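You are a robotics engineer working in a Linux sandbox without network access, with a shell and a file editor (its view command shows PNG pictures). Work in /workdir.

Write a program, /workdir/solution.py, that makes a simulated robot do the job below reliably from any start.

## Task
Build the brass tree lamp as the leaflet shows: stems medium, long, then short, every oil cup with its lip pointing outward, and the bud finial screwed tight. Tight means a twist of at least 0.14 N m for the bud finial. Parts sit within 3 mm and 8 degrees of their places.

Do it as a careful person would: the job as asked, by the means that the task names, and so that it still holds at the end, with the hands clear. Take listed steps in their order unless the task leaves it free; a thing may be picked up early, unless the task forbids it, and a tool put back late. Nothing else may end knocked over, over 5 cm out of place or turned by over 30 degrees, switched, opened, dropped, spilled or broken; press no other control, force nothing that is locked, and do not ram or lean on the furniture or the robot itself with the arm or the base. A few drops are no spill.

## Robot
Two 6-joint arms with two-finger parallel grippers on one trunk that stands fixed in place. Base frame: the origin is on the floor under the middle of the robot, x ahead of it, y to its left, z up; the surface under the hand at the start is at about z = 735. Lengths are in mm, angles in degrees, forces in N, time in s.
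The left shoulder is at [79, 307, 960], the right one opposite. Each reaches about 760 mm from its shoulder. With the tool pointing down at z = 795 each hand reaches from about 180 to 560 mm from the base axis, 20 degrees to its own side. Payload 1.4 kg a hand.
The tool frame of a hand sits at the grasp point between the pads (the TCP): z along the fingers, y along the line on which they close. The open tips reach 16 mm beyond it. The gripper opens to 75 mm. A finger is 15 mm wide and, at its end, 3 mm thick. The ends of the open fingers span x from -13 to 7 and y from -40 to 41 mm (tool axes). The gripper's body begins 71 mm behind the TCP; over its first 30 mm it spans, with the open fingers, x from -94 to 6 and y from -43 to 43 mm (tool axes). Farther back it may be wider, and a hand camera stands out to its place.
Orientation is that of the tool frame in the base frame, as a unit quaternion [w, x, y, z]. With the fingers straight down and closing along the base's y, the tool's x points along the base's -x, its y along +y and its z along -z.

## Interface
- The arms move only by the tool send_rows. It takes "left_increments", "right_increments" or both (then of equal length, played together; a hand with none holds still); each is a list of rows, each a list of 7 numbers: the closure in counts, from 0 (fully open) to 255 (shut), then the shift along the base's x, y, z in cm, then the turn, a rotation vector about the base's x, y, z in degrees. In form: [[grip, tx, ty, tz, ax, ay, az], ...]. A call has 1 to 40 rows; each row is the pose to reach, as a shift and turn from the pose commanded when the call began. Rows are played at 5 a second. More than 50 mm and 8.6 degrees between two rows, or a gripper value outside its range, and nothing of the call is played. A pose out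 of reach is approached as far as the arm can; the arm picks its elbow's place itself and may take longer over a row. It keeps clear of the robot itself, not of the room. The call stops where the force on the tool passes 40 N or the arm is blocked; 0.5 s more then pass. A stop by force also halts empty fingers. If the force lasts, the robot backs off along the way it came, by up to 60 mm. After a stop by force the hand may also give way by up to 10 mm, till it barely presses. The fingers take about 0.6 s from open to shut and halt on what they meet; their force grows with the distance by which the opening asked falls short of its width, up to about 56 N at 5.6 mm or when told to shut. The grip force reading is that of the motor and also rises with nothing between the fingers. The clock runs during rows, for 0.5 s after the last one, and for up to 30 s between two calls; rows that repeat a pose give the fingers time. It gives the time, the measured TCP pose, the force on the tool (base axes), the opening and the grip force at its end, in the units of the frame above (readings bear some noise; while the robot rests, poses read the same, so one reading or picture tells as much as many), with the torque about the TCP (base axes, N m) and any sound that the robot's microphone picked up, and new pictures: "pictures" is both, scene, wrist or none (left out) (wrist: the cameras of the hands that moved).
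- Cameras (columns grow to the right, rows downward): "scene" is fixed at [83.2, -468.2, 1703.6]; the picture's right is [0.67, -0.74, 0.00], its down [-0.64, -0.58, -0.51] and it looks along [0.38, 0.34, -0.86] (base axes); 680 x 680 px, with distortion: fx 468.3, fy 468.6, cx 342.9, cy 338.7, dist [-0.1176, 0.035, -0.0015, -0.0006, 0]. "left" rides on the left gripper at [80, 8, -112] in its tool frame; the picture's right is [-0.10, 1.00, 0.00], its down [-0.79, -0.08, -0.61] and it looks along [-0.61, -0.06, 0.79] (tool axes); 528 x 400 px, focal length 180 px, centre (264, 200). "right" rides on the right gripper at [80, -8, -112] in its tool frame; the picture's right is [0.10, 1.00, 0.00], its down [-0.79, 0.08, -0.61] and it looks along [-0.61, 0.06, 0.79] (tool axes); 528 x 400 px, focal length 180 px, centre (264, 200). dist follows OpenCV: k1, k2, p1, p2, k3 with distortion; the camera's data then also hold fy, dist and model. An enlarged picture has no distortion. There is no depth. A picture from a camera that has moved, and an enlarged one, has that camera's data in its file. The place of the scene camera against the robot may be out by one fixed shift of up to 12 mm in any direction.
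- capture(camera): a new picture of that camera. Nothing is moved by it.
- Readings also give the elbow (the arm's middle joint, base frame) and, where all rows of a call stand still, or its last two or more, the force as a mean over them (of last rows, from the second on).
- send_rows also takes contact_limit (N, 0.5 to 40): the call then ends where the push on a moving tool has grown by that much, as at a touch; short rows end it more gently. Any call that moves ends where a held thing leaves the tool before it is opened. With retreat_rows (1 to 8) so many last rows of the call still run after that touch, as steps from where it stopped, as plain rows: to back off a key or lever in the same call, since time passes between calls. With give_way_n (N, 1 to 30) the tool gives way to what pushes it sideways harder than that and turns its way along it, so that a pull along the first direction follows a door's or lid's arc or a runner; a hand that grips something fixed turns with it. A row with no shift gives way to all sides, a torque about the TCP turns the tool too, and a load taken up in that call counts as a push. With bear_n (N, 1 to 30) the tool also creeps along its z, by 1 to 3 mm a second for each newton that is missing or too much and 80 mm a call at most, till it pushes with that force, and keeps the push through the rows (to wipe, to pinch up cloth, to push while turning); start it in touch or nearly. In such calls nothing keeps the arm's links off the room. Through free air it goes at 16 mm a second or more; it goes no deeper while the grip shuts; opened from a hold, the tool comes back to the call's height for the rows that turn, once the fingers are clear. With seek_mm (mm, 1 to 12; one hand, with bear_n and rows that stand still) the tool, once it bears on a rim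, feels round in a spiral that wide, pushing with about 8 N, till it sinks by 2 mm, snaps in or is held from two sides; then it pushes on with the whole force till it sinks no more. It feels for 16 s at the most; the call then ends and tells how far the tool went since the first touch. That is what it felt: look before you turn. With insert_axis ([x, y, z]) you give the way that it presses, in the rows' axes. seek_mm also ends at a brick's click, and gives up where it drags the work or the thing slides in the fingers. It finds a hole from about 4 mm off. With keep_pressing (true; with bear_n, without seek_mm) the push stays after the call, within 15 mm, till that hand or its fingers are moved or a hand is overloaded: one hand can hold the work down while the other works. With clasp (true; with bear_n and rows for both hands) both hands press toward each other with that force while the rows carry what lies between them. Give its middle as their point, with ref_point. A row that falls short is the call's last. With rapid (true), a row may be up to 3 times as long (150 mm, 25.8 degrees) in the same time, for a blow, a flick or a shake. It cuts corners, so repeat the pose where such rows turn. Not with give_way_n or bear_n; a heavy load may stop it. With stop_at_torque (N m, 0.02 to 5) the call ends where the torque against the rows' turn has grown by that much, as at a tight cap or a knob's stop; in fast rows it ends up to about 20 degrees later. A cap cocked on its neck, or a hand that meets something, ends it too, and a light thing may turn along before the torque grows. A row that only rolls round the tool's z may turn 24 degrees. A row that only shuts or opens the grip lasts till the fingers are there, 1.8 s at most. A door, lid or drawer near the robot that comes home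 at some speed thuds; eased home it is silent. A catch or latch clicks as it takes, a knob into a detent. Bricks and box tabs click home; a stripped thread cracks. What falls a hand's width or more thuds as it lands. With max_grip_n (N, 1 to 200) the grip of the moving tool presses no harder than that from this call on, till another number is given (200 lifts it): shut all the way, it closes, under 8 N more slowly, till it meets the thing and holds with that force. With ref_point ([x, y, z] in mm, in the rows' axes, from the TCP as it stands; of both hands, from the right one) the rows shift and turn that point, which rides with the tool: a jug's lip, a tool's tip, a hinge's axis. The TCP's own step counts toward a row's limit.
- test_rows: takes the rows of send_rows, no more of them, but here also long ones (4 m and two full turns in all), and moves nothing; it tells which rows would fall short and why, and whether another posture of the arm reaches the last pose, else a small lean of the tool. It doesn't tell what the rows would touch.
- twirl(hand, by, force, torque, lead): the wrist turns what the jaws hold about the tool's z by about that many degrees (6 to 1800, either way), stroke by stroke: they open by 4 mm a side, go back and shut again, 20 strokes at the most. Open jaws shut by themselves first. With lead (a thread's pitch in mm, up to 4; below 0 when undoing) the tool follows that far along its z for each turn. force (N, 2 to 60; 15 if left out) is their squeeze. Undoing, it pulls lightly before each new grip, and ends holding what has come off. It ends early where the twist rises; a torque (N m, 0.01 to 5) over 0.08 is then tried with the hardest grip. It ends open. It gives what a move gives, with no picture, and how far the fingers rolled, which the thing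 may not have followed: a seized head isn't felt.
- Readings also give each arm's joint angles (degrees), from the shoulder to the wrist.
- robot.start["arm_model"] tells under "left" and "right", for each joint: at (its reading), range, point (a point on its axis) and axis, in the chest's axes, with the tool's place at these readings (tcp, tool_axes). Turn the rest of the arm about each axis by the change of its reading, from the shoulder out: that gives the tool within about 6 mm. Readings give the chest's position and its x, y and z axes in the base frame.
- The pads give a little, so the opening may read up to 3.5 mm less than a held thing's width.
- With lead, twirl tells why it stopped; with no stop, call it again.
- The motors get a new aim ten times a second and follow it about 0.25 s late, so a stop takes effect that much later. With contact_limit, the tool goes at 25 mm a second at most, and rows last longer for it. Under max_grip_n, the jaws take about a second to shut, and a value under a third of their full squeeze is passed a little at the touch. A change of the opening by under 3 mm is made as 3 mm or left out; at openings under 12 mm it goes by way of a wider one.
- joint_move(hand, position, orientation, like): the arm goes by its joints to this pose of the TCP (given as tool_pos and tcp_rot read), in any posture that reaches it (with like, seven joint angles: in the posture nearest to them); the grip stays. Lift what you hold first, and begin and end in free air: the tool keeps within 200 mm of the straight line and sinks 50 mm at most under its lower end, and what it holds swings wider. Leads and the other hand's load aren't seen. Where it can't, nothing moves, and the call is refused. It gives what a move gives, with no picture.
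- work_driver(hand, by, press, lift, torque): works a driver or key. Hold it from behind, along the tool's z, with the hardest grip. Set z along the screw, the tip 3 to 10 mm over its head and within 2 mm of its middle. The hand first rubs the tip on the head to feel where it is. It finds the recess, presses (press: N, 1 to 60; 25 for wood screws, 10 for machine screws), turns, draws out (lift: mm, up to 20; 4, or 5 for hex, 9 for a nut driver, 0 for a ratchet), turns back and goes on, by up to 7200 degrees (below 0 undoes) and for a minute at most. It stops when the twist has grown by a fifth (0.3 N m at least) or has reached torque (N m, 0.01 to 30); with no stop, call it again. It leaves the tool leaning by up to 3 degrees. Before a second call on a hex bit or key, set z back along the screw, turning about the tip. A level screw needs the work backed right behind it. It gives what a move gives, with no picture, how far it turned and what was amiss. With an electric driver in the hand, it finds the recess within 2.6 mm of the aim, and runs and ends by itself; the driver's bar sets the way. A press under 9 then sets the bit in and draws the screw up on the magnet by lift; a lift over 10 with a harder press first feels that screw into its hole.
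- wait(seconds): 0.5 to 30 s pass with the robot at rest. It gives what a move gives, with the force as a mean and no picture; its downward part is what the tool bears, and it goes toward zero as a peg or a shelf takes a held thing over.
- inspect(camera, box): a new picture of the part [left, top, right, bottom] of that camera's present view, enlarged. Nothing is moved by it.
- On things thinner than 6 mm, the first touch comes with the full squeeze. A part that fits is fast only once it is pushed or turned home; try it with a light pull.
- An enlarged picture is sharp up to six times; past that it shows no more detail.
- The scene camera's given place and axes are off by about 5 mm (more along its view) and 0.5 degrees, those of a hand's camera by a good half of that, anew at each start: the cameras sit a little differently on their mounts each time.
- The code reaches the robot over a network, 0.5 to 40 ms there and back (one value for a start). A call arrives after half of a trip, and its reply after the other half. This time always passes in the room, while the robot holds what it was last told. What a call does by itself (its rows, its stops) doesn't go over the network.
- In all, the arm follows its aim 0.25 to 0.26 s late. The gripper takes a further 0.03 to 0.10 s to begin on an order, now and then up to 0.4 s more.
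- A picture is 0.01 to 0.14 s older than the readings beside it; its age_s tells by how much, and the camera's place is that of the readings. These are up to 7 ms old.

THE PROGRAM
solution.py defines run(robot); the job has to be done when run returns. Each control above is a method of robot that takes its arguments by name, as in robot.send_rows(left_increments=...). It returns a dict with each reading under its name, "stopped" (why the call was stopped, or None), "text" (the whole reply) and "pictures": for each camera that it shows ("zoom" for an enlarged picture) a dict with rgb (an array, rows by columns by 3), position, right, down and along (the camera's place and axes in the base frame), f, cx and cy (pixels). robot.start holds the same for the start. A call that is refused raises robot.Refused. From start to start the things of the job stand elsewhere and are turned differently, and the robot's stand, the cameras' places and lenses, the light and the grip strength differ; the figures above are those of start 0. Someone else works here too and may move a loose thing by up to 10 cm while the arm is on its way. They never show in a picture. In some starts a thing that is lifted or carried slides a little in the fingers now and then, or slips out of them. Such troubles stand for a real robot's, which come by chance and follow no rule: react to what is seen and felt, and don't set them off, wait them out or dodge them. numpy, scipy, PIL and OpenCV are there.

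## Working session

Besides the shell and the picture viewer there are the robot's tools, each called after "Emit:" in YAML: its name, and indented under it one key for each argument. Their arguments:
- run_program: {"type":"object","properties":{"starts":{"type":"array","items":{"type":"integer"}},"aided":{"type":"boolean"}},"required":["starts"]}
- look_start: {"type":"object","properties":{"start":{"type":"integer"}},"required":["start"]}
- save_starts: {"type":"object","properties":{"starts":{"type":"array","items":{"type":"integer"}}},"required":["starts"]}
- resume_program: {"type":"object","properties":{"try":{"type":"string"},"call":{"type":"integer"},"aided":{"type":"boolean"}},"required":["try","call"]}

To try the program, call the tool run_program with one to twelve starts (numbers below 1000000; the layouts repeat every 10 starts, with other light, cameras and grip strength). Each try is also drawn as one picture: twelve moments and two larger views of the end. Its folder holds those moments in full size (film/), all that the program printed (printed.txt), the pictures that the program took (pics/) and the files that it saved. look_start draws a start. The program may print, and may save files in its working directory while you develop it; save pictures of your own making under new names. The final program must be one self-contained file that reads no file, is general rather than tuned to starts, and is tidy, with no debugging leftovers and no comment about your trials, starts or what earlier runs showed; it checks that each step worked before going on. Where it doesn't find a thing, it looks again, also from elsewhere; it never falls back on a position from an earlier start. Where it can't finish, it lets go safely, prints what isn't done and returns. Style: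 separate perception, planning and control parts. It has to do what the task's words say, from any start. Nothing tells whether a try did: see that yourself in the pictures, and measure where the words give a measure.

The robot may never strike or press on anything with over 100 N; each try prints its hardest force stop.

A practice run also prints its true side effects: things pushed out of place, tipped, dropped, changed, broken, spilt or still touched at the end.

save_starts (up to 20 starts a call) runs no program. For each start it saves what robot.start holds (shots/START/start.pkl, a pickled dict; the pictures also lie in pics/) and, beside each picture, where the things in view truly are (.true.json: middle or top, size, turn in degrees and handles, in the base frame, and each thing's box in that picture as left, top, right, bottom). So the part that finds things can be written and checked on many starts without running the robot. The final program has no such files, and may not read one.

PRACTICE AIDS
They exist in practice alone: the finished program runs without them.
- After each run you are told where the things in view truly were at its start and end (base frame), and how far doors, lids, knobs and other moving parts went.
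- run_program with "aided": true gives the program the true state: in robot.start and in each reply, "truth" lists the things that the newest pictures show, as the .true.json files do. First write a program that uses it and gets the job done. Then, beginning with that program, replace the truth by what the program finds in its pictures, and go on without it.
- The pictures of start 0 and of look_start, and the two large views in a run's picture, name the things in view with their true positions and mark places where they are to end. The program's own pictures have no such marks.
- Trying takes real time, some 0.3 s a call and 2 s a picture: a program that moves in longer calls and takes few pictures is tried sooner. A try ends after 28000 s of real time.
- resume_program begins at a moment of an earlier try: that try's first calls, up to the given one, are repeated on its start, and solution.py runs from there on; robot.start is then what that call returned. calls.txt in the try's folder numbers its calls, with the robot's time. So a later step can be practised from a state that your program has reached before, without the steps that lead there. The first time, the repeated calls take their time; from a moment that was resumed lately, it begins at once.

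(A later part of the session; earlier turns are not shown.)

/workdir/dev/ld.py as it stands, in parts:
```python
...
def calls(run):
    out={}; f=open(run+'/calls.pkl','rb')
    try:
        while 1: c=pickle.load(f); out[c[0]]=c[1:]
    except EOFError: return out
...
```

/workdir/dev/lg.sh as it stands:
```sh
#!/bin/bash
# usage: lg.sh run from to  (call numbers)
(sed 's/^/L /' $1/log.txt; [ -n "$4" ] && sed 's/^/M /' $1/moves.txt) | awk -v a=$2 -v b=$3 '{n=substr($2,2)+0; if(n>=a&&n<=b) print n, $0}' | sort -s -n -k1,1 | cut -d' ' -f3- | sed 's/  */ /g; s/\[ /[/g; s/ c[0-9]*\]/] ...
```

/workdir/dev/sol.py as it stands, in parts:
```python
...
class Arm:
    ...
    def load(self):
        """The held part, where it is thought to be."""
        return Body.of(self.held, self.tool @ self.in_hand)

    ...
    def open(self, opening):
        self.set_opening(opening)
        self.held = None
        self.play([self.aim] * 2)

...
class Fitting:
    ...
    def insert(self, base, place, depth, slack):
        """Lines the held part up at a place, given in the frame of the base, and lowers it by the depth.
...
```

```bash
cd /workdir && python3 - <<'E'
import glob,cv2,numpy as np
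fs=[f for f in sorted(glob.glob('runs/029_start141/pics/*.png')) if 135<=int(f.split('/')[-1][:3])<=161]
print(fs)
t=[]
for f in fs:
    im=cv2.resize(cv2.imread(f),(400,303)); cv2.putText(im,f.split('/')[-1],(3,14),0,.5,(0,0,255),2); t.append(im)
while len(t)%3: t.append(t[0]*0)
cv2.imwrite('/tmp/a.png',np.vstack([np.hstack(t[i:i+3]) for i in range(0,len(t),3)]))
E
sed -n 1195,1300p solution.py
```

```text
['runs/029_start141/pics/135_right.png', 'runs/029_start141/pics/136_zoom.png', 'runs/029_start141/pics/138_zoom.png', 'runs/029_start141/pics/143_zoom.png', 'runs/029_start141/pics/146_right.png', 'runs/029_start141/pics/149_zoom.png', 'runs/029_start141/pics/157_zoom.png', 'runs/029_start141/pics/161_right.png']
        room = np.min([extras.clearance(hand_shells(self.poses.reshape(-1, 4, 4), openings.ravel()))
                       for openings in (self.openings, self.widths)], 0)
        self.costs = crowding_cost(room).reshape(self.widths.shape) / 2
        self.costs[:, -2:] += 4 if 90 in kind.tilts else np.inf

    def merged(self, costs):
        """Each grasp's least cost among those that the part's symmetry makes equal to it."""
        if self.kind.reversible:
            across = np.roll(costs[:, :-2], len(PITCHES) // 2, 1)
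            costs = np.minimum(costs, np.hstack([across, costs[:, :-3:-1]]))
        folds = self.kind.folds or len(AROUND)
        return np.tile(costs.reshape(folds, -1, costs.shape[1]).min(0), (folds, 1))


def hover_height(pose):
    """The height at which the hand waits over a part at this pose."""
    return max(HOVER_Z, pose[2, 3] + 65)


def grip_z(tools):
    return apply(tools, GRIP_POINT[None])[..., 0, 2]


def raised(tools, height):
    """The tool poses lifted till their grip points are at that height at least."""
    return shift(0.0, 0.0, np.maximum(height - grip_z(tools), 0)) @ tools


def crowding_cost(clearance, least=LEAST_ROOM):
    room = np.maximum(clearance - least, 0)
    return np.where(room > 0, 60 / (room + 2) - 60 / (CLEAR_ENOUGH - least + 2), np.inf)


@functools.cache
def grasps_of(kind):
    return Grasps(kind)


def tool_costs(model, obstacles, tools, openings, heights, least_room=LEAST_ROOM):
    """How awkward each tool pose is, the way up through the heights (of the grip point) included."""
    heights = (0, *heights, min(heights) - 22, min(heights) - 44, min(heights) - 66)
    joints = np.array([model.joints_for(raised(tools, height)) for height in heights])
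    leeway = model.leeway(joints).min(0)
    room = np.where(leeway > least_room + 3, CLEAR_ENOUGH, least_room)
    for level in joints:
        live = room > least_room
        room[live] = np.minimum(room[live], obstacles.clearance(model.shells(level[live], openings[live])))
    posture = np.nan_to_num((joints[0, :, 4] / 60) ** 2 + (joints[0, :, 5] / 120) ** 2)
    return crowding_cost(room, least_room) + 12 / np.clip(leeway, 0.5, 15) + posture + 8 * np.abs(tools[:, 2, 1])


def grasp_costs(model, obstacles, kind, pose, heights=None, slant=np.eye(4)):
    """The table of costs for holding a part at that pose with each of its grasps.

    A cup is hard to measure from the side, so grasps that bring the camera low cost more for it.
    """
    grasps = grasps_of(kind)
    tools = pose @ grasps.poses @ slant
    live = np.isfinite(grasps.costs).any(0) & (np.abs(tools[..., 2, 1]) < 0.55) & (tools[..., 2, 2] < 0.1)
    costs = np.full(live.shape, np.inf)
    costs[live] = tool_costs(model, obstacles, tools[live], grasps.openings[live], heights or [hover_height(pose)])
    grazing = np.degrees(np.arcsin(-tools[..., 2, 0].clip(-1, 0))) - 33
    return costs + 0.3 * np.maximum(grazing, 0) * (kind is CUP)


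def fitting_costs(model, obstacles, kind, pose, heights):
    """The same for fitting a part. Grasps from which the camera cannot look under it cost more."""
    camera_rise = (pose @ grasps_of(kind).poses)[..., 2, 0]
    blind = 8 * np.maximum(camera_rise, 0) if kind is CUP else 60 * np.maximum(camera_rise + 0.4, 0)
    return 2 * grasp_costs(model, obstacles, kind, pose, heights) + blind


def picking_costs(model, scene, part):
    """The same for taking a part, with the table of grasps: where it is hard to get at, they may slant a little.

    A round part that lies where the hand cannot square up to it is taken askew.
    """
    grasps, obstacles, part = grasps_of(part.kind), scene.obstacles(part), scene.settled(part)
    tables, holds = [], []

    def consider(cost, yaw=0.0, slant=np.eye(4)):
        pose = turn_about(part.middle, yaw) @ part.pose
        tables.append(grasp_costs(model, obstacles, part.kind, pose, slant=slant) + grasps.costs + cost)
        holds.append(invert(part.pose) @ pose @ grasps.poses @ slant)

    consider(0.0)
    if np.min(tables) > 10 and norm(part.middle - model.shoulder[:3, 3]) < 720:
        for twist in box((-5, 0, 5), (-3, 0, 3), (-5, 0, 5)):
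            consider(norm(twist) / 3, slant=nudge(shift(GRIP_POINT), np.r_[twist, 0, 0, 0]) @ shift(-GRIP_POINT))
        if np.min(tables) > 20 and tilt_of(part.pose) > 30 and not part.kind.folds:
            for yaw in (-24, -16, -10, 10, 16, 24):
                consider(abs(yaw) / 2, yaw)
    rows, columns = np.indices(grasps.costs.shape)
    return np.min(tables, 0), np.array(holds)[np.argmin(tables, 0), rows, columns]


class Move:
    """One arm takes the part with a grasp, and carries it to a stop on the way or, with none, to its goal.

    falls: the part is meant to tip over when it is let go at the stop.
    """

    def __init__(self, arm, part, grasp, index, cost, stop, falls=False):
        grasps = grasps_of(part.kind)
        self.arm, self.part, self.grasp, self.cost, self.stop, self.falls = arm, part, grasp, cost, stop, falls
        self.width, self.opening = grasps.widths[index], grasps.openings[index]
```

View /tmp/a.png

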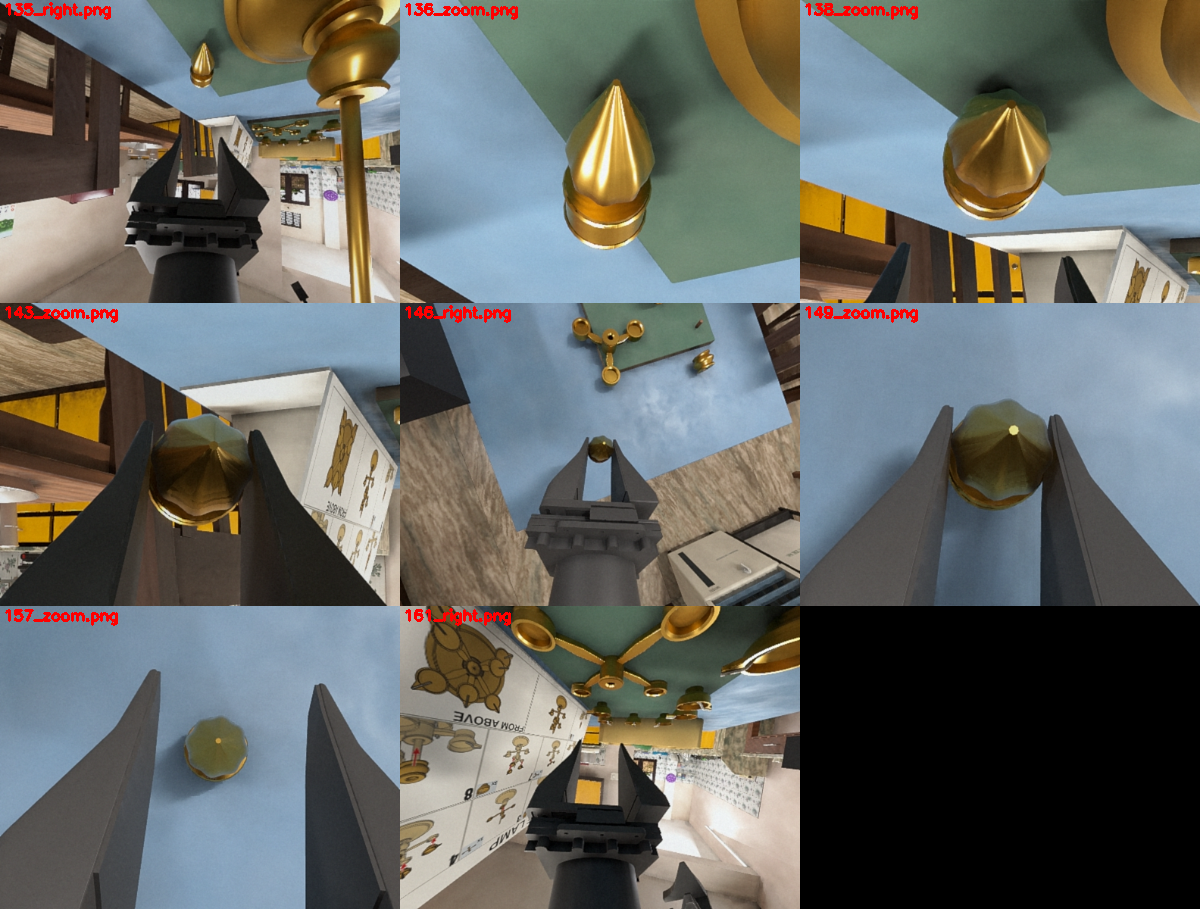

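```bash
cd /workdir && python3 - <<'E'
import glob,cv2,numpy as np
fs=[f for f in sorted(glob.glob('runs/029_start141/pics/*.png')) if 161<=int(f.split('/')[-1][:3])<=196]
print(fs)
t=[]
for f in fs:
    im=cv2.resize(cv2.imread(f),(400,303)); cv2.putText(im,f.split('/')[-1],(3,14),0,.5,(0,0,255),2); t.append(im)
while len(t)%3: t.append(t[0]*0)
cv2.imwrite('/tmp/a.png',np.vstack([np.hstack(t[i:i+3]) for i in range(0,len(t),3)]))
E
sed -n 1300,1560p solution.py
```

```text
['runs/029_start141/pics/161_right.png', 'runs/029_start141/pics/162_zoom.png', 'runs/029_start141/pics/165_left.png', 'runs/029_start141/pics/166_zoom.png', 'runs/029_start141/pics/169_zoom.png', 'runs/029_start141/pics/174_zoom.png', 'runs/029_start141/pics/176_left.png', 'runs/029_start141/pics/179_zoom.png', 'runs/029_start141/pics/186_zoom.png', 'runs/029_start141/pics/190_right.png', 'runs/029_start141/pics/191_zoom.png', 'runs/029_start141/pics/193_zoom.png']
        self.width, self.opening = grasps.widths[index], grasps.openings[index]


def free_spots(scene, obstacles, kind, arms, margin):
    """Places, well apart, with level room for a part; those handy for all the arms come first."""
    table_end = scene.work_board.pose[1, 3] - TABLE_END
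    spots = box(np.arange(280, 560, 12.0), np.arange(table_end + kind.radius + 60, 300, 12.0), [BOARD_Z])
    room = (cdist(spots[:, :2], obstacles.centres[:, :2]) - obstacles.radii / 2).min(1) - kind.radius
    reach = cdist(spots[:, :2], [arm.model.shoulder[:2, 3] for arm in arms])
    awkward = (((reach - 390) / 90) ** 2).max(1) - np.minimum(room, 90) / 25
    chosen = []
    for index in np.argsort(awkward):
        spot, edge = spots[index], scene.edge_distance(spots[index])
        level = edge < -margin or edge > kind.radius + 8
        if room[index] > 15 and level and all(norm(spot - other) > 70 for other in chosen):
            chosen.append(spot)
            yield np.r_[spot[:2], scene.support(spot)]


def resting_at(kind, attitudes, spot):
    """The poses in which a part, turned like the attitudes, rests with its middle over the spot."""
    centred = shift(-apply(attitudes, kind.middle[None])[..., 0, :]) @ attitudes
    return shift(spot - UP * apply(centred, kind.corners)[..., 2:].min(-2)) @ centred


def nearest_equal(kind, pose, actual):
    """Of the poses that the part's symmetry makes equal to this one, the nearest to the actual pose."""
    equals = kind.equals(pose)
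    return equals[np.argmin(norm(twist_between(actual, equals)))]


def upright_stops(scene, obstacles, part, arms):
    """Stops at which the part stands, as (pose, {arm: table of costs})."""
    kind, merged = part.kind, grasps_of(part.kind).merged
    spots = list(itertools.islice(free_spots(scene, obstacles, kind, arms, 20), 12))
    for spot in spots[:2] + [spot for spot in spots[2:] if spot[2] == BOARD_Z][:2]:
        tables = {arm: grasp_costs(arm.model, obstacles, kind, shift(spot)) for arm in arms}
        for row in range(len(AROUND) // kind.folds if kind.folds else 1):
            yield shift(spot) @ turn("z", AROUND[row]), {arm: merged(np.roll(tables[arm], -row, 0)) for arm in arms}


def lying_stops(scene, obstacles, part, arms):
    """Stops at which the part lies as it does now, or flat if it is round, but in a better place and direction."""
    kind, merged = part.kind, grasps_of(part.kind).merged
    attitude = part.pose if kind.folds else aligned(part.pose, heading(bearing(part.pose[:3, 2])))
    for spot in itertools.islice(free_spots(scene, obstacles, kind, arms, 40), 1):
        outward = bearing(spot - arms[-1].model.shoulder[:3, 3]) - bearing(part.pose[:3, 2])
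        for angle in np.arange(0, 180 if kind.reversible else 360, 45):
            pose = resting_at(kind, turn("z", outward + angle) @ attitude, spot)
            yield pose, {arm: merged(grasp_costs(arm.model, obstacles, kind, pose)) for arm in arms}


def plan_dropping(scene, part, picks, holds):
    """The cheapest move that lets a part go just over a free spot, as nearly on its foot or its side as may be.

    So a cup that is upside down, or a part that leans on something, comes to lie in a way that can be worked with.
    """
    kind, obstacles, moves = part.kind, scene.finished().obstacles(part), []
    for arm, costs in picks.items():
        spots = list(itertools.islice(free_spots(scene, obstacles, kind, [arm], 50), 2))
        bests = [(row, column) for column in range(costs.shape[1]) for row in np.argsort(costs[:, column])[:3]]
        for index, spot, fall in itertools.product(bests, spots, (2, 12)):
            grasp, opening = holds[arm][index], grasps_of(kind).openings[index]
            attitudes = LEVEL_GRIPS @ invert(grasp)
            if kind is CUP:
                attitudes = attitudes[(tilt_of(attitudes) < 104) & (attitudes[:, 2, 0] > -0.3)]
            if np.isfinite(costs[index]) and len(attitudes):
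                poses = resting_at(kind, attitudes, spot + fall * UP)
                askew = tilt_of(poses) if kind.folds else np.abs(tilt_of(poses) - 90)
                total = tool_costs(arm.model, obstacles, poses @ grasp, np.full(len(poses), opening), [HOVER_Z])
                total += askew / 4 + costs[index] + fall / 2
                moves.append(Move(arm, part, grasp, index, total.min(), poses[np.argmin(total)], falls=True))
    return min((move for move in moves if np.isfinite(move.cost)), key=lambda move: move.cost, default=None)


def plan_move(scene, part, goal_costs, builder, helper, early=False):
    """The first move of the cheapest chain of moves to a goal at which the builder's grasps cost so much.

    early: the part is to wait at a stop that stays within reach when the lamp is built.
    """
    kind, grasps = part.kind, grasps_of(part.kind)
    arms = [builder] if part.middle[1] < scene.parts_board.pose[1, 3] - 330 else [builder, helper]
    picks, holds = {}, {}
    for arm in arms:
        picks[arm], holds[arm] = picking_costs(arm.model, scene, part)
        tools = part.pose @ holds[arm]
        cameras = (raised(tools, hover_height(part.pose)) @ arm.model.mount)[..., :3, 3]
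        picks[arm] += 15 * scene.basket.hides(part.middle, cameras.reshape(-1, 3)).reshape(cameras.shape[:-1])
        for failed in scene.failed_grasps:
            difference = tools - failed
            picks[arm] += 8 * ((norm(difference[..., :3, :3]).sum(-1) < 0.9) & (norm(difference[..., :3, 3]) < 30))
    if kind is CUP and tilt_of(part.pose) > 120:
        return plan_dropping(scene, part, picks, holds)
    never = np.full(goal_costs.shape, np.inf)
    to_goal = {builder: grasps.merged(goal_costs), helper: never}
    by_stops = {arm: never for arm in arms}
    next_stop = {arm: np.zeros(goal_costs.shape, int) for arm in arms}
    stops, least = [], min(pick.min() for pick in picks.values()) + goal_costs.min()

    def cheapest():
        moves = []
        for arm in arms:
            for ahead in [by_stops[arm]] + ([] if early else [to_goal[arm]]):
                costs = picks[arm] + ahead
                index = np.unravel_index(np.argmin(costs), costs.shape)
                if np.isfinite(costs[index]):
                    stop = stops[next_stop[arm][index]][0] if ahead is by_stops[arm] else None
                    moves.append(Move(arm, part, holds[arm][index], index, costs[index], stop))
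        return min(moves, key=lambda move: move.cost, default=None)

    for more_stops in (upright_stops, lying_stops)[:2 if tilt_of(part.pose) > 30 else 1]:
        move = cheapest()
        if move is not None and move.cost <= least + STOP_COST * (2 if stops else 1):
            break
        stops += more_stops(scene, (scene.finished() if early else scene).obstacles(part), part, arms)
        for _, (number, (pose, tables)) in itertools.product(range(2), enumerate(stops)):
            rest = min((tables[arm] + grasps.costs + np.minimum(to_goal[arm], by_stops[arm])).min() for arm in arms)
            for arm in arms:
                costs = tables[arm] + rest + STOP_COST * (1 if tilt_of(pose) < 1 else 1.5)
                next_stop[arm][costs < by_stops[arm]] = number
                by_stops[arm] = np.minimum(by_stops[arm], costs)
    return cheapest() or (plan_dropping(scene, part, picks, holds) if tilt_of(part.pose) > 5 else None)


def plan_clearing(scene, part, builder, helper):
    """A move that takes away the nearest neighbour of a part which the hands cannot get at."""
    near = [other for other in scene.loose if 0 < norm(other.middle - part.middle) < other.kind.radius + 130]
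    moves = (plan_move(scene, other, np.zeros(grasps_of(other.kind).costs.shape), builder, helper, early=True)
             for other in sorted(near, key=lambda other: norm(other.middle - part.middle)))
    return next(filter(None, moves), None)


def best_placing(model, obstacles, poses, in_hand, opening, heights=(HOVER_Z,)):
    """Of several poses for a held part, the one that the arm reaches best; None if it reaches none."""
    tools = poses @ invert(in_hand)
    costs = tool_costs(model, obstacles, tools, np.full(len(tools), opening), heights, least_room=-2.5)
    return poses[np.argmin(costs)] if np.isfinite(costs.min()) else None


def turning_range(model, obstacles, tool, point, opening):
    """The least and the greatest angle by which the hand can swing about the upright line through the point."""
    angles = np.arange(-180, 181, 3.0)
    joints = model.joints_for(turn_about(point, angles) @ tool)
    free = model.leeway(joints) > 3
    free[free] = obstacles.clearance(model.shells(joints[free], opening)) > 1
    barred = np.r_[-183, angles[~free], 183]
    return min(barred[barred <= 0].max() + 3, 0), max(barred[barred >= 0].min() - 3, 0)


def plan_screwing(model, obstacles, finial, opening):
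    """The tool pose on the standing finial from which the hand can swing the farthest, both ways together."""
    point = finial.pose[:3, 3] + FINIAL.grip_height * UP
    pitches = np.array([12, 16, 20, 24, 28, 34, 42.0])
    tools = shift(point) @ tool_attitude(bearing(point - model.shoulder[:3, 3]), pitches) @ shift(-GRIP_POINT)
    return max(tools, key=lambda tool: np.ptp(turning_range(model, obstacles, tool, point, opening)))


def plan_view(model, obstacles, joints, target, azimuth, pitch, distance, roll=None):
    """Joints that show the target in the camera's free field, seen as nearly as may be from that way and distance."""
    grid = np.array(list(itertools.product((0, 15, -15, 30, -30, 50, -50, 75, -75), (0, 10, -10, 20, -20, 35),
                                           (1, 0.8, 1.25, 1.6), (0, 30, -30, 60, -60, 90, -90), (10, 22))))
    side, rise, stretch, spin, aim = grid.T
    rays = tool_attitude(azimuth + side, pitch + rise)
    tools = (shift(target) @ rays @ shift(0.0, 0.0, -distance * stretch) @ turn("z", spin + (roll or 0))
             @ turn("y", aim) @ shift(-model.mount[:3, 3]))
    options = model.joints_for(tools)
    costs = ((side / 25) ** 2 + (rise / 14) ** 2 + (np.log(stretch) / 0.3) ** 2
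             + (spin / (80 if roll is None else 25)) ** 2 + np.nan_to_num(np.abs(options - joints).max(1)) / 100)
    ranked = [i for i in np.argsort(costs) if model.leeway(options[i]) > 4]
    for batch in np.array_split(ranked, len(ranked) // 100 + 1):
        if len(batch):
            room = obstacles.clearance(model.shells(options[batch], MAX_OPENING))
            total = costs[batch] + obstacles.blocking(model.camera(options[batch])[:, :3, 3], target) / 2
            if room.max() >= CLEAR_ENOUGH:
                return options[batch[np.argmin(np.where(room >= CLEAR_ENOUGH, total, np.inf))]]
    return None


def straight_path(model, start, end, step=5.0):
    """Joints along the straight way between two tool poses."""
    twist = twist_between(start, end)
    shares = np.linspace(0, 1, int(max(norm(twist[3:]), 4 * norm(twist[:3])) / step) + 2)
    return model.joints_for(np.array([nudge(start, twist * share) for share in shares]))


def clear_way(model, obstacles, tool, opening):
    """The shift by which an open hand best gets clear of what is between its fingers; zero if it reaches none."""
    back, level = -tool[:3, 2], -heading(bearing(tool[:3, 1]) - 90)
    ways = [60 * back, 60 * UP + 30 * back, 45 * UP, 45 * UP + 45 * level, 20 * UP + 60 * level]
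    paths = [straight_path(model, tool, shift(way) @ tool) for way in ways]
    options = [(round(obstacles.clearance(model.shells(path, opening)).clip(-3, 6).mean(), 1), way)
               for way, path in zip(ways, paths) if model.leeway(path[1:]).min() > 1]
    return max(options, key=lambda option: option[0], default=(0, np.zeros(3)))[1]


def via_postures(model, end):
    """Postures through which the arm may come to, or leave, the end of a path."""
    tool = model.tool(end)
    backed = [model.joints_for(shift(way) @ tool)
              for way in (50 * UP, 110 * UP, 200 * UP, -60 * tool[:3, 2], -130 * tool[:3, 2])]
    folded = [np.r_[end[0], lean, elbow, wrist, end[4:] * share]
              for lean, elbow, wrist in ((-10, 85, 55), (-15, 110, 70), (-25, 80, 45)) for share in (1, 0)]
    aside = [posture + [swing, 0, 0, 0, 0, 0] for posture in (end, backed[0], *backed[3:]) for swing in (-14, 14)]
    return backed + folded + aside


def plan_travel(model, obstacles, start, goal, shells, room, scatter=0):
    """A path of joints that keeps that much room, less near its ends; None if there is no way.

    shells(joints) tells the solids of the arm and of what it holds.
    scatter: how many postures are drawn by chance round each end, besides the usual ones.
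    """
    nodes = [node for end in (start, goal) for node in via_postures(model, end)]
    nodes += [end + CHANCE.normal(size=6) * spread for end in (start, goal) for spread in np.linspace(4, 25, scatter)]
    nodes = np.array([node for node in nodes if model.leeway(node) > 2])
    nodes = [start, goal, *nodes[obstacles.clearance(shells(nodes), room) > min(room, 30) / 3]]
    ends = model.tool(np.array([start, goal]))[:, :3, 3]
    room_at_ends = obstacles.clearance(shells(np.array([start, goal])), room)

    def is_free(a, b):
        joints = np.linspace(a, b, int(np.abs(a - b).max() / 2) + 2)
        wanted = (room_at_ends + cdist(model.tool(joints)[:, :3, 3], ends) * room / 250).min(1)
        return (obstacles.clearance(shells(joints), room) > np.minimum(wanted, room) - 2).all()

    queue, done = [(0.0, 0.0, [0])], set()
    while queue:
        _, length, route = heapq.heappop(queue)
        last = route[-1]
        if last in done or (last != 0 and not is_free(nodes[route[-2]], nodes[last])):
            continue
        if last == 1:
            return np.array([nodes[i] for i in route])
        done.add(last)
        for i in set(range(len(nodes))) - done:
            longer = length + np.abs(nodes[i] - nodes[last]).max() + 5
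            heapq.heappush(queue, (longer + np.abs(nodes[i] - goal).max(), longer, route + [i]))
    return None


# ======================================================================================
# Control: one arm with its gripper and camera
# ======================================================================================

ROWS_PER_SECOND = 5
WRIST_STIFFNESS = 0.14  # N m for each degree by which the hand trails its aim


class Setback(Exception):
    """A step did not work out; the job looks again and goes on from what it finds."""


def camera_pose(shot):
    axes = np.array([shot["right"], shot["down"], shot["along"]]).T
    return make_pose(Rotation.from_matrix(axes).as_matrix(), shot["position"])


class Arm:
    """Plays paths of joints as rows, works the gripper and takes pictures."""

    def __init__(self, robot, side):
        self.robot, self.side, self.reply = robot, side, robot.start
```

View /tmp/a.png

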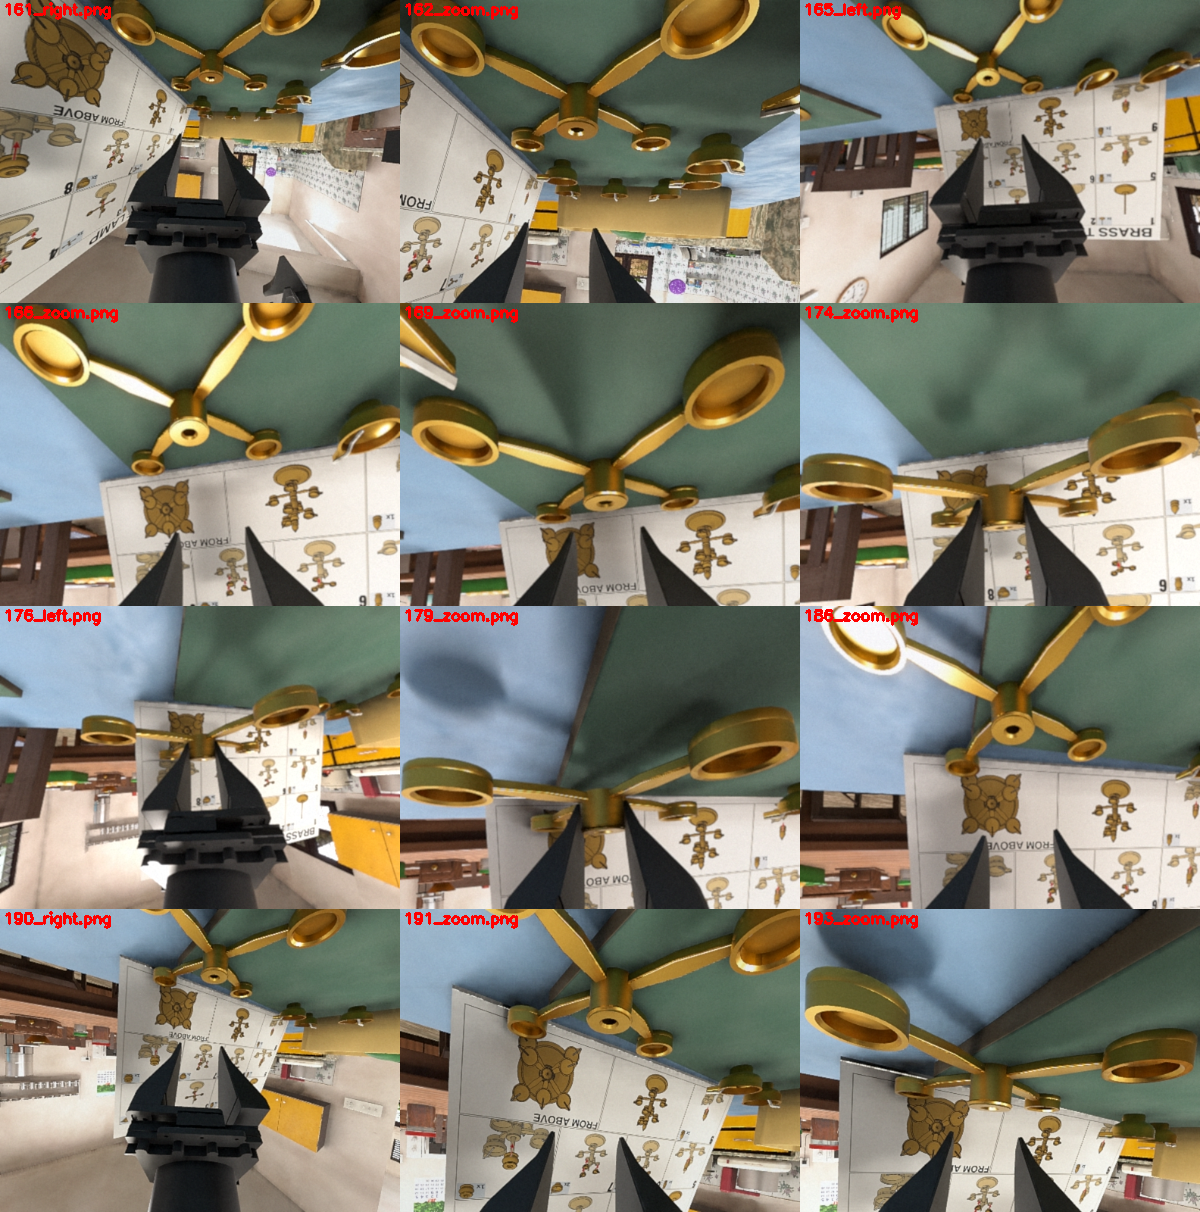

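```bash
cd /workdir && cat dev/when.py | head -40; cat > dev/lf2.py <<'E'
import pickle,glob,sys
for run in sorted(glob.glob('/workdir/runs/02[0-7]_start*')):
    try: calls=pickle.load(open(run+'/calls.pkl','rb'))
    except Exception as e: continue
    last=None; out=[]
    for i,c in enumerate(calls):
        rep=next((x for x in c if isinstance(x,dict) and 'truth' in x),None) if not isinstance(c,dict) else c
        if not rep or not rep.get('truth'): continue
        for th in rep['truth']:
            if th['name']=='leaflet':
                v=(*th['centre'][:2],th['yaw'])
                if v!=last: out.append((i,round(rep.get('time',0)),v)); last=v
    print(run[-12:],out[:8])
E
python3 dev/lf2.py
```

```text
"""when.py RUN...: calls in which a fitted cup or crown moved while not being handled"""
import sys; sys.path.insert(0,'dev')
from tw import *
for run in sys.argv[1:]:
    C=load(run); last={}; print('==',run)
    for n in sorted(C):
        for t in C[n][2].get('truth') or []:
            if t['name']=='brass oil cup' and t['centre'][2]>840 and t.get('tilt',0)<3:
                c=np.array(t['centre'],float); key=next((k for k in last if np.linalg.norm(np.array(k)-c)<14),None)
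                if key and abs((t['yaw']-last[key][1]+180)%360-180)>=3 and n-last[key][2]>12: print(' ',last[key][0],'->',n,key,last[key][1],'->',t['yaw'],c)
                key=key or tuple(c); last[key]=(n,t['yaw'],last.get(key,(0,0,n))[2])Traceback (most recent call last):
  File "/workdir/dev/lf2.py", line 7, in <module>
    rep=next((x for x in c if isinstance(x,dict) and 'truth' in x),None) if not isinstance(c,dict) else c
                         ^
TypeError: 'int' object is not iterable
```

```bash
cd /workdir && head -20 dev/tw.py; cat > dev/lf2.py <<'E'
import sys,glob; sys.path.insert(0,'/workdir/dev')
from tw import load
for run in sorted(glob.glob('/workdir/runs/02[0-7]_start*')):
    try: C=load(run)
    except Exception as e: continue
    last=None; out=[]; ln=None
    for n in sorted(C):
        for th in C[n][2].get('truth') or []:
            if th['name']=='leaflet':
                v=(*th['centre'][:2],th['yaw'])
                if v!=last: out.append((ln,n,v)); last=v
                ln=n
    print(run[-12:],out[:8])
E
python3 dev/lf2.py
```

```text
import pickle,sys,re,numpy as np
def load(run):
    out={}
    with open(f'/workdir/runs/{run}/calls.pkl','rb') as f:
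        while True:
            try: n,name,kw,r=pickle.load(f)
            except EOFError: break
            out[n]=(name,kw,r)
    return out
if __name__=='__main__':
  for run in sys.argv[1:]:
    C=load(run); L=open(f'/workdir/runs/{run}/log.txt').read().split('\n'); on=False; print('=====',run); tw=[]
    def tr(n):
        for k in range(n,n-8,-1):
            if k in C and C[k][2].get('truth'):
                T={t['name']:t for t in C[k][2]['truth']}
                return ' '.join('%s %s'%(nm[:4],(T[nm].get('turn',T[nm].get('yaw')))) for nm in('bud finial','short lamp stem','three-armed crown','four-armed crown','lamp foot') if nm in T)
        return ''
    for l in L:
        if 'CKPT tightening' in l: on=True
```

```bash
cd /workdir && sed -i "s#C=load(run)#C=load(run.split('/')[-1])#" dev/lf2.py && python3 dev/lf2.py
```

```text
/020_start50 [(None, 23, (668.0, 220.0, -90.0))]
/020_start51 [(None, 15, (662.0, 307.0, -90.0))]
/020_start53 [(None, 29, (668.0, 170.0, -90.0))]
/020_start55 [(None, 27, (668.0, 270.0, -90.0))]
/020_start56 [(None, 25, (668.0, 220.0, -90.0))]
/020_start59 [(None, 25, (669.0, 212.0, -90.0))]
/021_start53 []
/022_start53 [(None, 29, (668.0, 170.0, -90.0))]
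/022_start59 [(None, 25, (669.0, 212.0, -90.0))]
/022_start62 [(None, 25, (668.0, 170.0, -90.0))]
/022_start64 [(None, 25, (668.0, 220.0, -90.0))]
/022_start66 [(None, 25, (668.0, 220.0, -90.0))]
/022_start67 [(None, 25, (668.0, 220.0, -90.0))]
/023_start70 [(None, 25, (668.0, 220.0, -90.0))]
/023_start71 [(None, 25, (662.0, 307.0, -90.0))]
/023_start72 [(None, 25, (668.0, 170.0, -90.0))]
/023_start73 [(None, 25, (668.0, 170.0, -90.0))]
/023_start74 [(None, 44, (668.0, 220.0, -90.0))]
/023_start75 [(None, 15, (668.0, 270.0, -90.0))]
/023_start78 [(None, 15, (668.0, 320.0, -90.0)), (157, 159, (669.0, 320.0, -90.0)), (159, 160, (670.0, 321.0, -89.0))]
/023_start79 [(None, 25, (669.0, 212.0, -90.0))]
/024_start80 [(None, 25, (668.0, 220.0, -90.0))]
/024_start83 [(None, 25, (668.0, 170.0, -90.0))]
/024_start84 [(None, 25, (668.0, 220.0, -90.0))]
/024_start85 [(None, 15, (668.0, 270.0, -90.0))]
/024_start86 [(None, 25, (668.0, 220.0, -90.0))]
/024_start89 [(None, 25, (669.0, 212.0, -90.0))]
027_start110 [(None, 23, (668.0, 220.0, -90.0))]
027_start112 [(None, 25, (668.0, 170.0, -90.0))]
027_start114 [(None, 29, (668.0, 220.0, -90.0))]
027_start117 [(None, 23, (668.0, 220.0, -90.0))]
027_start118 [(None, 15, (668.0, 320.0, -90.0)), (156, 157, (671.0, 321.0, -89.0)), (157, 159, (672.0, 321.0, -89.0)), (159, 160, (674.0, 321.0, -88.0))]
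027_start127 [(None, 23, (668.0, 220.0, -90.0))]
```

```bash
cd /workdir && dev/lg.sh runs/027_start118 140 166 m 2>&1 | cut -c1-260; sed -n 348,470p solution.py
```

```text
[140 216s] r 37 lag [0.19 0.12 0.21 -0.46 0.56 2.86] F [4.5 5.4 -1.] M [-0.06 0.05 -0.02] w 41.5 q [46. 72. 35. 17. -13. -10.] 
[142 216s] look four-armed crown 0.97 [-0.12 -0.27 0.06 -4.08 13.11 1.99]
[142 216s] SETBACK the four-armed crown needs another grasp 
[142 216s] ==== CKPT fitting the four-armed crown
[142 216s] behind long stem 0.8225050289094027 0.8225050289094027
[142 216s] behind three-armed crown 2.931443694990362 2.943588748623567
[142 216s] behind short stem 2.164879734393456 2.164879734393456
[142 216s] behind bud finial 1.489177905768191 1.489177905768191
[142 216s] MOVE four-armed crown(477,250 t0) l c26 a=51 wp=51 az=2 -> (496,187 t0)
[143 225s] r 36 lag [-0.25 -0.25 -0.13 0.52 1.46 2.25] F [0. -0.2 1.1] M [0.02 -0.03 0.03] w 41.5 q [-24. -15. 95. 65. 0. 0.] 
[144 228s] l 12 lag [0.02 -0.01 -0.14 -0.2 -0.12 1.37] F [-0.3 0.4 1.5] M [0.01 0.01 0.] w 42.0 q [-7. 22. 122. -9. -3. -3.] 
[146 228s] look four-armed crown 0.93 [0.12 0.12 0.45 5.16 -13.1 -2.66]
[147 230s] l 5 lag [-0.06 -0.16 -0.16 -1.18 -0.25 0.53] F [2.3 -0.6 -1.] M [0.02 0. -0.04] w 42.0 q [-9. 32. 123. -21. -5. -4.] 
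[148 230s] look four-armed crown 0.97 [-0.07 -0.21 -0.02 0.08 -1.07 -0.3]
[149 230s] l 2 lag [0.01 0.04 -0.14 -0.47 0.47 0.92] F [-0.8 1.1 -0.2] M [-0.02 -0.02 -0.02] w 42.0 q [-9. 32. 123. -20. -5. -4.] 
[150 233s] l 6 lag [0.01 0.3 -0.14 -0.17 -0.48 0.74] F [-1.5 1.1 1.] M [0.02 0.07 -0.01] w 42.0 q [-9. 39. 123. -27. -5. -4.] {'contact_limit': 14} 
[151 234s] gripped four-armed crown width 26.8 of 27.0 [-0.03 0.04 -0.3 0.29 -0.67 0.82]
[151 234s] l 3 lag [-0.05 0.04 -0.29 0.23 -0.68 0.84] F [-1.9 1.1 1.] M [-0.05 -0.06 -0.02] w 26.8 q [-9. 39. 123. -27. -5. -4.] 
[152 236s] l 6 lag [0.36 2.97 -0.26 -10.84 1.67 -9.18] F [2.8 -0.5 -6.3] M [-0.02 -0.02 -0.01] w 26.8 q [-9. 24. 121. -7. -5. -4.] 
[153 236s] in hand four-armed crown 0.78 [0.28 -0.1 -0.1 1. 0.01 -1.04] width 26.8
[154 238s] l 5 lag [-0.28 2.13 -1. -7.5 -0.46 -5.6] F [1.1 0.3 -3.6] M [-0.02 0.09 -0.05] w 26.8 q [-22. 33. 103. 12. -33. -34.] 
[156 239s] l 3 lag [-0.08 2.64 -0.8 -8.27 -0.28 -6.62] F [-0.3 0. -2.3] M [0. 0.13 -0.06] w 26.8 q [-22. 38. 104. 5. -35. -35.] 
[157 240s] l 3 lag [0.11 2.89 -0.76 -9.87 0.61 -7.13] F [-1.8 2. -1.6] M [0. 0.1 -0.01] w 26.8 q [-22. 42. 106. -2. -35. -35.] 
[158 240s] in hand four-armed crown 0.86 [0.03 0.19 -0.06 -0.16 0.27 0.42] width 26.8
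[159 241s] l 2 lag [0.11 2.81 -0.92 -9.91 0.41 -7.47] F [-2.8 1.4 -1.9] M [0.02 0.11 -0.02] w 26.8 q [-22. 43. 106. -3. -35. -35.] 
[160 242s] l 4 lag [0.29 2.87 -0.72 -9.26 0.67 -6.29] F [-1. 1.7 -1.6] M [0.02 0.11 -0.04] w 26.8 q [-22. 45. 105. -4. -35. -35.] 
[161 244s] down F [3. -2.4 -3.] M [0.03 -0.13 0.01] lag [-0.18 0.33 -0.02 -1.5 -0.5 -1.2]
[161 244s] l 4 lag [-0.18 0.33 -0.02 -1.5 -0.5 -1.2] F [3. -2.4 -3.] M [0.03 -0.13 0.01] w 26.8 q [-22. 45. 106. -4. -35. -35.] 
[163 245s] l 2 lag [-0.1 0.24 0.11 -1.6 -0.8 -1.3] F [0.6 -0.4 -0.6] M [-0.01 0.07 -0.03] w 42.8 q [-22. 45. 106. -4. -35. -36.] 
[164 247s] l 6 lag [-0.1 -0.28 -0.2 -0.4 -0.44 -1.5] F [0.4 0.2 -1.3] M [0.02 -0.03 0.01] w 42.8 q [-22. 33. 103. 11. -35. -35.] 
[165 247s] look four-armed crown 0.94 [0.07 0.17 0.47 0.54 0.62 -2.65]
[165 247s] MOVE four-armed crown(497,187 t0) r c14 a=57 wp=57 az=40 -> goal
[166 250s] l 13 lag [-0.11 -0.02 0.27 0.97 0.21 -0.85] F [0.1 -0.1 -2.] M [0.04 -0.03 0.01] w 42.8 q [15. -15. 95. 65. -0. -0.] 
    """Kinematics of one arm, with the errors that lie between its readings and the truth."""

    ERROR_SPREAD = np.array([0.6, 1.0, 2.0, 25, 25, 10] + [2.0] * 6 + [0.3] * 3 + [1.0] * 3)

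    def __init__(self, shoulder, mount):
        self.shoulder, self.mount = shift(shoulder), mount
        self.sightings = []
        self.errors = np.zeros(18)
        self._use(self.errors)

    def _use(self, errors):
        self.base = nudge(self.shoulder, errors[:6])
        self.offsets = errors[6:12]
        self.flange = nudge(np.eye(4), errors[12:])

    def read_joints(self, read_pose):
        return solve_joints(invert(self.shoulder) @ read_pose)

    def read_pose(self, joints):
        return self.shoulder @ link_poses(joints)[2]

    def links(self, joints):
        forearm, wrist, tool = link_poses(joints + self.offsets)
        return self.base @ forearm, self.base @ wrist, self.base @ tool @ self.flange

    def tool(self, joints):
        return self.links(joints)[2]

    def camera(self, joints):
        return self.tool(joints) @ self.mount

    def shells(self, joints, opening):
        forearm, wrist, tool = self.links(joints)
        return hand_shells(tool, opening) + [(wrist, WRIST), (forearm, LOWER_ARM)]

    def joints_for(self, tool):
        return solve_joints(invert(self.base) @ tool @ invert(self.flange)) - self.offsets

    @staticmethod
    def leeway(joints):
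        """Degrees left to the nearest joint limit, negative out of reach. A stretched arm bends its wrist less."""
        wrist_room = 91 - 140 / np.maximum(joints[..., 2] - FOREARM_BEND, 1) - joints[..., 3]
        room = np.minimum(joints - JOINT_LOW, JOINT_HIGH - joints).min(-1)
        return np.nan_to_num(np.minimum(room, wrist_room), nan=-90.0)

    def learn(self, joints, camera, covariance):
        """Takes in one measured camera pose and fits the errors to all of them."""
        covariance = covariance + np.diag([0.12] * 3 + [0.7] * 3) ** 2
        self.sightings.append((joints, camera, np.linalg.cholesky(np.linalg.inv(covariance)).T))
        all_joints, cameras, weights = (np.array(column) for column in zip(*self.sightings))

        def misfit(scaled):
            self._use(scaled * self.ERROR_SPREAD)
            return np.r_[scaled, (weights @ twist_between(self.camera(all_joints), cameras)[..., None]).ravel()]

        best = least_squares(misfit, self.errors / self.ERROR_SPREAD, loss="soft_l1", f_scale=3.0,
                             ftol=1e-3, max_nfev=20)
        self.errors = best.x * self.ERROR_SPREAD
        self._use(self.errors)


# ======================================================================================
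# Perception: fitting outlines of known shapes to pictures
# ======================================================================================

FIXED = (0.0,) * 6
GIRTH_DOUBT = 0.3


class Body:
    """Something with an uncertain pose. spread: its doubt in degrees about, and mm along, x, y, z."""

    def __init__(self, pieces, pose, spread=FIXED, colour="brass", kind=None):
        self.pieces, self.pose, self.spread = pieces, pose, spread
        self.colour, self.kind = colour, kind
        self.covariance = None
        self.match = 0.0

    @classmethod
    def of(cls, kind, pose, spread=FIXED):
        return cls(kind.pieces, pose, spread, kind=kind)

    @property
    def middle(self):
        return self.pose[:3, :3] @ self.kind.middle + self.pose[:3, 3]

    @property
    def points(self):
        return apply(self.pose, self.kind.points)


def colour_map(rgb, colour):
    """How much each pixel looks like brass, a green board, a cup's light rim, a white wick or the dark gripper."""
    r, g, b = np.moveaxis(cv2.GaussianBlur(rgb, (0, 0), 0.7).astype(np.float32), 2, 0)
    if colour == "green":
        return np.clip((g - (r + b) / 2) / (g + 8) / 0.2, -0.5, 1.5)
    if colour == "white":
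        return np.clip((b / (np.maximum(r, g) + 8) - 0.35) / 0.4, 0, 1)
    if colour == "dark":
        return np.clip(2.6 - np.log(np.maximum(g, b) + 10) / 2, 0, 1) * 2
    yellow = np.clip(((np.minimum(1.15 * r, g) - b) / (g + 8) - 0.14) / 0.4, 0, 1)
    glare = np.clip((np.minimum(r, g + 10) - 205) / 40, 0, 1)
    brass = np.minimum(yellow + glare, 1)
    lit = brass / 2 + np.log(r + g + 30) * 1.2
    return {"brass": brass, "rim": lit, "mouth": -lit}[colour]


class Picture:
    """A pinhole picture.

    eye: the Body that holds its camera's pose. Things may be hidden by the camera's own hand, which
    rides with it, by the other arm, both given as (pose, Shell) pairs, and by ledges, the solids of the room.
    joints: the arm's posture. doubtful: the boards were not seen where that posture has them.
    """

    def __init__(self, rgb, focal, centre, eye, own_hand=(), other_arm=(), ledges=(), joints=None):
        self.rgb, self.focal, self.centre = rgb, focal, np.asarray(centre, float)
        self.eye, self.other_arm, self.ledges = eye, other_arm, ledges
        self.own_hand = [(invert(pose) @ eye.pose, shell) for pose, shell in own_hand]
        self.size = np.array(rgb.shape[1::-1])
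        self.joints, self.doubtful = joints, False
        self._maps = {}
```

```bash
cd /workdir && python3 - <<'E'
import sys; sys.path.insert(0,'dev')
from tw import load
C=load('027_start118')
for n in range(150,167):
    T={t['name']:t for t in C[n][2].get('truth') or []}
    print(n,C[n][0],[(k[:8],T[k]['centre'],T[k]['yaw'],T[k]['tilt'],T[k]['size']) for k in ('four-armed crown','leaflet') if k in T], C[n][2].get('left_tool_pos'))
E
grep -n "LOWER_CROWN =\|UPPER_CROWN =\|def crown_kind" -A3 solution.py | head -40; grep -n "class Obstacles" -A60 solution.py; grep -n "    def travel" -A45 solution.py
```

```text
150 send_rows [('four-arm', [516.0, 241.0, 759.0], -87.0, 0, [145.0, 145.0, 24.0]), ('leaflet', [668.0, 320.0, 882.0], -90.0, 0, [420.0, 121.0, 295.0])] [514.5, 241.5, 751.2]
151 send_rows [('four-arm', [516.0, 241.0, 759.0], -87.0, 0, [145.0, 145.0, 24.0]), ('leaflet', [668.0, 320.0, 882.0], -90.0, 0, [420.0, 121.0, 295.0])] [514.9, 241.3, 751.3]
152 send_rows [('four-arm', [504.0, 243.0, 833.0], -87.0, 3, [145.0, 145.0, 24.0]), ('leaflet', [668.0, 320.0, 882.0], -90.0, 0, [420.0, 121.0, 295.0])] [503.7, 243.8, 828.5]
255:def crown_kind(name, arms, reach):
256-    hub = lathe([(13.5, 0), (13.5, 21.3), (14.6, 22.4), (13.5, 24)])
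257-    socket = lathe([(15.5, 0), (15.5, SOCKET_RIM)])[0] + [reach, 0, 0]
258-    arm = strip([(12, 3.8), (reach / 2, 6.1), (reach - 13, 3.2)], 0.8, 5.6)
--
266:LOWER_CROWN = crown_kind("four-armed crown", 4, 80.0)
267:UPPER_CROWN = crown_kind("three-armed crown", 3, 56.0)
268-CUP = Kind("oil cup",
269-           lathe([(10.1, 0), (11.1, 1), (11.1, 7.5), (18.6, 12.3), (21.65, 18), (21.65, 23.8), (22, 25.3)]),
270-           21.5, 41.0, (0, 56, 180), [strip([(19, 8), (33.6, 1.0)], 19.7, 25.3)], folds=1)
1016:class Obstacles:
1017-    """What an arm has to stay clear of: convex solids, and clusters of points on smaller things."""
1018-
1019-    def __init__(self, solids, clusters):
1020-        self.solids, self.clusters = solids, clusters
1021-        self.centres = (clusters.max(1) + clusters.min(1)) / 2
1022-        self.radii = norm(clusters - self.centres[:, None]).max(1)
1023-
1024-    def clearance(self, shells, enough=CLEAR_ENOUGH):
1025-        """The least distance, up to enough, for each of many postures given as (poses, Shell) pairs."""
1026-        least = np.full(len(shells[0][0]), enough)
1027-        for poses, shell in shells:
1028-            live = np.flatnonzero(least > -5)
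1029-            middles, radius = apply(poses[live], shell.middle[None])[:, 0], shell.radius + enough
1030-            for solid in self.solids:
1031-                rows = live[solid.distance(middles) < radius]
1032-                least[rows] = np.minimum(least[rows], solid.distance(apply(poses[rows], shell.points)).min(1))
1033-            rows, columns = np.nonzero((cdist(middles, self.centres) < radius + self.radii) & (least[live, None] > -5))
1034-            rows = live[rows]
1035-            local = ((self.centres[columns] - poses[rows, :3, 3])[:, None] @ poses[rows, :3, :3])[:, 0]
1036-            for solid in shell.solids:
1037-                near = solid.distance(local) - self.radii[columns] < least[rows]
1038-                frames = poses[rows[near]]
1039-                points = (self.clusters[columns[near]] - frames[:, None, :3, 3]) @ frames[:, :3, :3]
1040-                np.minimum.at(least, rows[near], solid.distance(points).min(1))
1041-        return least
1042-
1043-    def blocking(self, eyes, target):
1044-        """How many clusters lie on the line of sight from each eye to the target."""
1045-        rays, offsets = eyes - target, self.centres - target
1046-        along = rays / norm(rays)[:, None] @ offsets.T
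1047-        across = np.sqrt(np.maximum(norm(offsets) ** 2 - along ** 2, 0))
1048-        return ((along > 35) & (along < norm(rays)[:, None]) & (across < self.radii + 8)).sum(1)
1049-
1050-
1051-class Scene:
1052-    """What is known of the work place."""
1053-
1054-    def __init__(self):
1055-        self.work_board = self.parts_board = self.foot = None
1056-        self.loose, self.fitted = [], []
1057-        self.strays, self.failed_grasps = [], []
1058-
1059-    @property
1060-    def boards(self):
1061-        return [board for board in (self.work_board, self.parts_board) if board is not None]
1062-
1063-    @property
1064-    def lamp(self):
1065-        return [self.foot] + self.fitted if self.foot else []
1066-
1067-    @property
1068-    def pegs(self):
1069-        return apply(self.work_board.pose, np.c_[PEGS, np.zeros(len(PEGS))])
1070-
1071-    @property
1072-    def zone(self):
1073-        """Where loose parts can be."""
1074-        return Convex(apply(self.work_board.pose, box((-260, 235), (-380, 765), (-60, 100))))
1075-
1076-    @property
1792:    def travel(self, arm, tool):
1793-        if not self.reaches(arm, arm.model.joints_for(tool)):
1794-            raise Setback(f"no free way for the {arm.side} arm")
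1795-
1796-    def park(self, arm):
1797-        goal = np.array([15.0 if arm is self.helper else -25.0, -15, 95, 65, 0, 0])
1798-        if np.abs(arm.aim - goal).max() > 3:
1799-            self.follow_free_way(arm, goal, ROOMY_WAYS + TIGHT_WAYS)
1800-
1801-    def withdraw(self, arm):
1802-        """Backs the open hand off what it has let go."""
1803-        arm.slide(shift(clear_way(arm.model, self.scene.obstacles(), arm.tool, arm.opening)) @ arm.tool)
1804-
1805-    def view(self, arm, target, azimuth, pitch, distance, roll=None, beside_other=False):
1806-        """Brings the arm's camera to bear on the target; tells whether it could."""
1807-        others = self.other_clusters(arm) if beside_other else []
1808-        toward = (arm.model.shoulder - self.other(arm).model.shoulder)[:3, 3] / 20
1809-        obstacles = self.scene.obstacles(floor=TRAVEL_FLOOR + 15, others=others + [other + toward for other in others])
1810-        goal = plan_view(arm.model, obstacles, arm.aim, target, azimuth, pitch, distance, roll)
1811-        return goal is not None and self.reaches(arm, goal, beside_other)
1812-
1813-    def picture(self, arm, points=None, spread=FIXED):
1814-        """A picture that frames the points, or of the whole view."""
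1815-        window = None
1816-        if points is not None:
1817-            local = apply(invert(arm.model.camera(arm.joints)), points)
1818-            pixels = (VIEW_SIZE / 2 + VIEW_FOCAL * local[:, :2] / np.maximum(local[:, 2:], 20)).clip(0, VIEW_SIZE)
1819-            size = np.round(VIEW_SIZE * np.clip(((np.ptp(pixels, axis=0) + 24) / VIEW_SIZE).max(), 0.25, 0.6))
1820-            corner = np.round((pixels.max(0) + pixels.min(0) - size) / 2).clip(0, VIEW_SIZE - size)
1821-            window = np.r_[corner, corner + size]
1822-        rgb, focal, centre, joints = arm.shoot(window)
1823-        other = self.other(arm)
1824-        hand = [item for item in hand_shells(arm.model.tool(joints), arm.opening) if item[1] is not CAMERA]
1825-        return Picture(rgb, focal, centre, Body([], arm.model.camera(joints), spread),
1826-                       hand, other.model.shells(other.joints, other.opening), self.scene.ledges, joints)
1827-
1828-    def find_mount(self, arm):
1829-        """Measures where the camera sits against the fingers."""
1830-        best = 0.0
1831-        for y, azimuth in ((-40, 0), (-100, -30), (40, 30)):
1832-            tool = shift(300, arm.model.shoulder[1, 3] + y, 900) @ tool_attitude(azimuth, -12.0)
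1833-            self.travel(arm, tool)
1834-            rgb, focal, centre, _ = arm.shoot((172, 140, 356, 280))
1835-            picture = Picture(rgb, focal, centre, Body([], arm.read_mount, (0.2, 0.2, 0.2, 3, 3, 3)))
1836-            match = find_mount(picture, arm.opening)
1837-            if match > best:Traceback (most recent call last):
  File "<stdin>", line 5, in <module>
KeyError: 153
```

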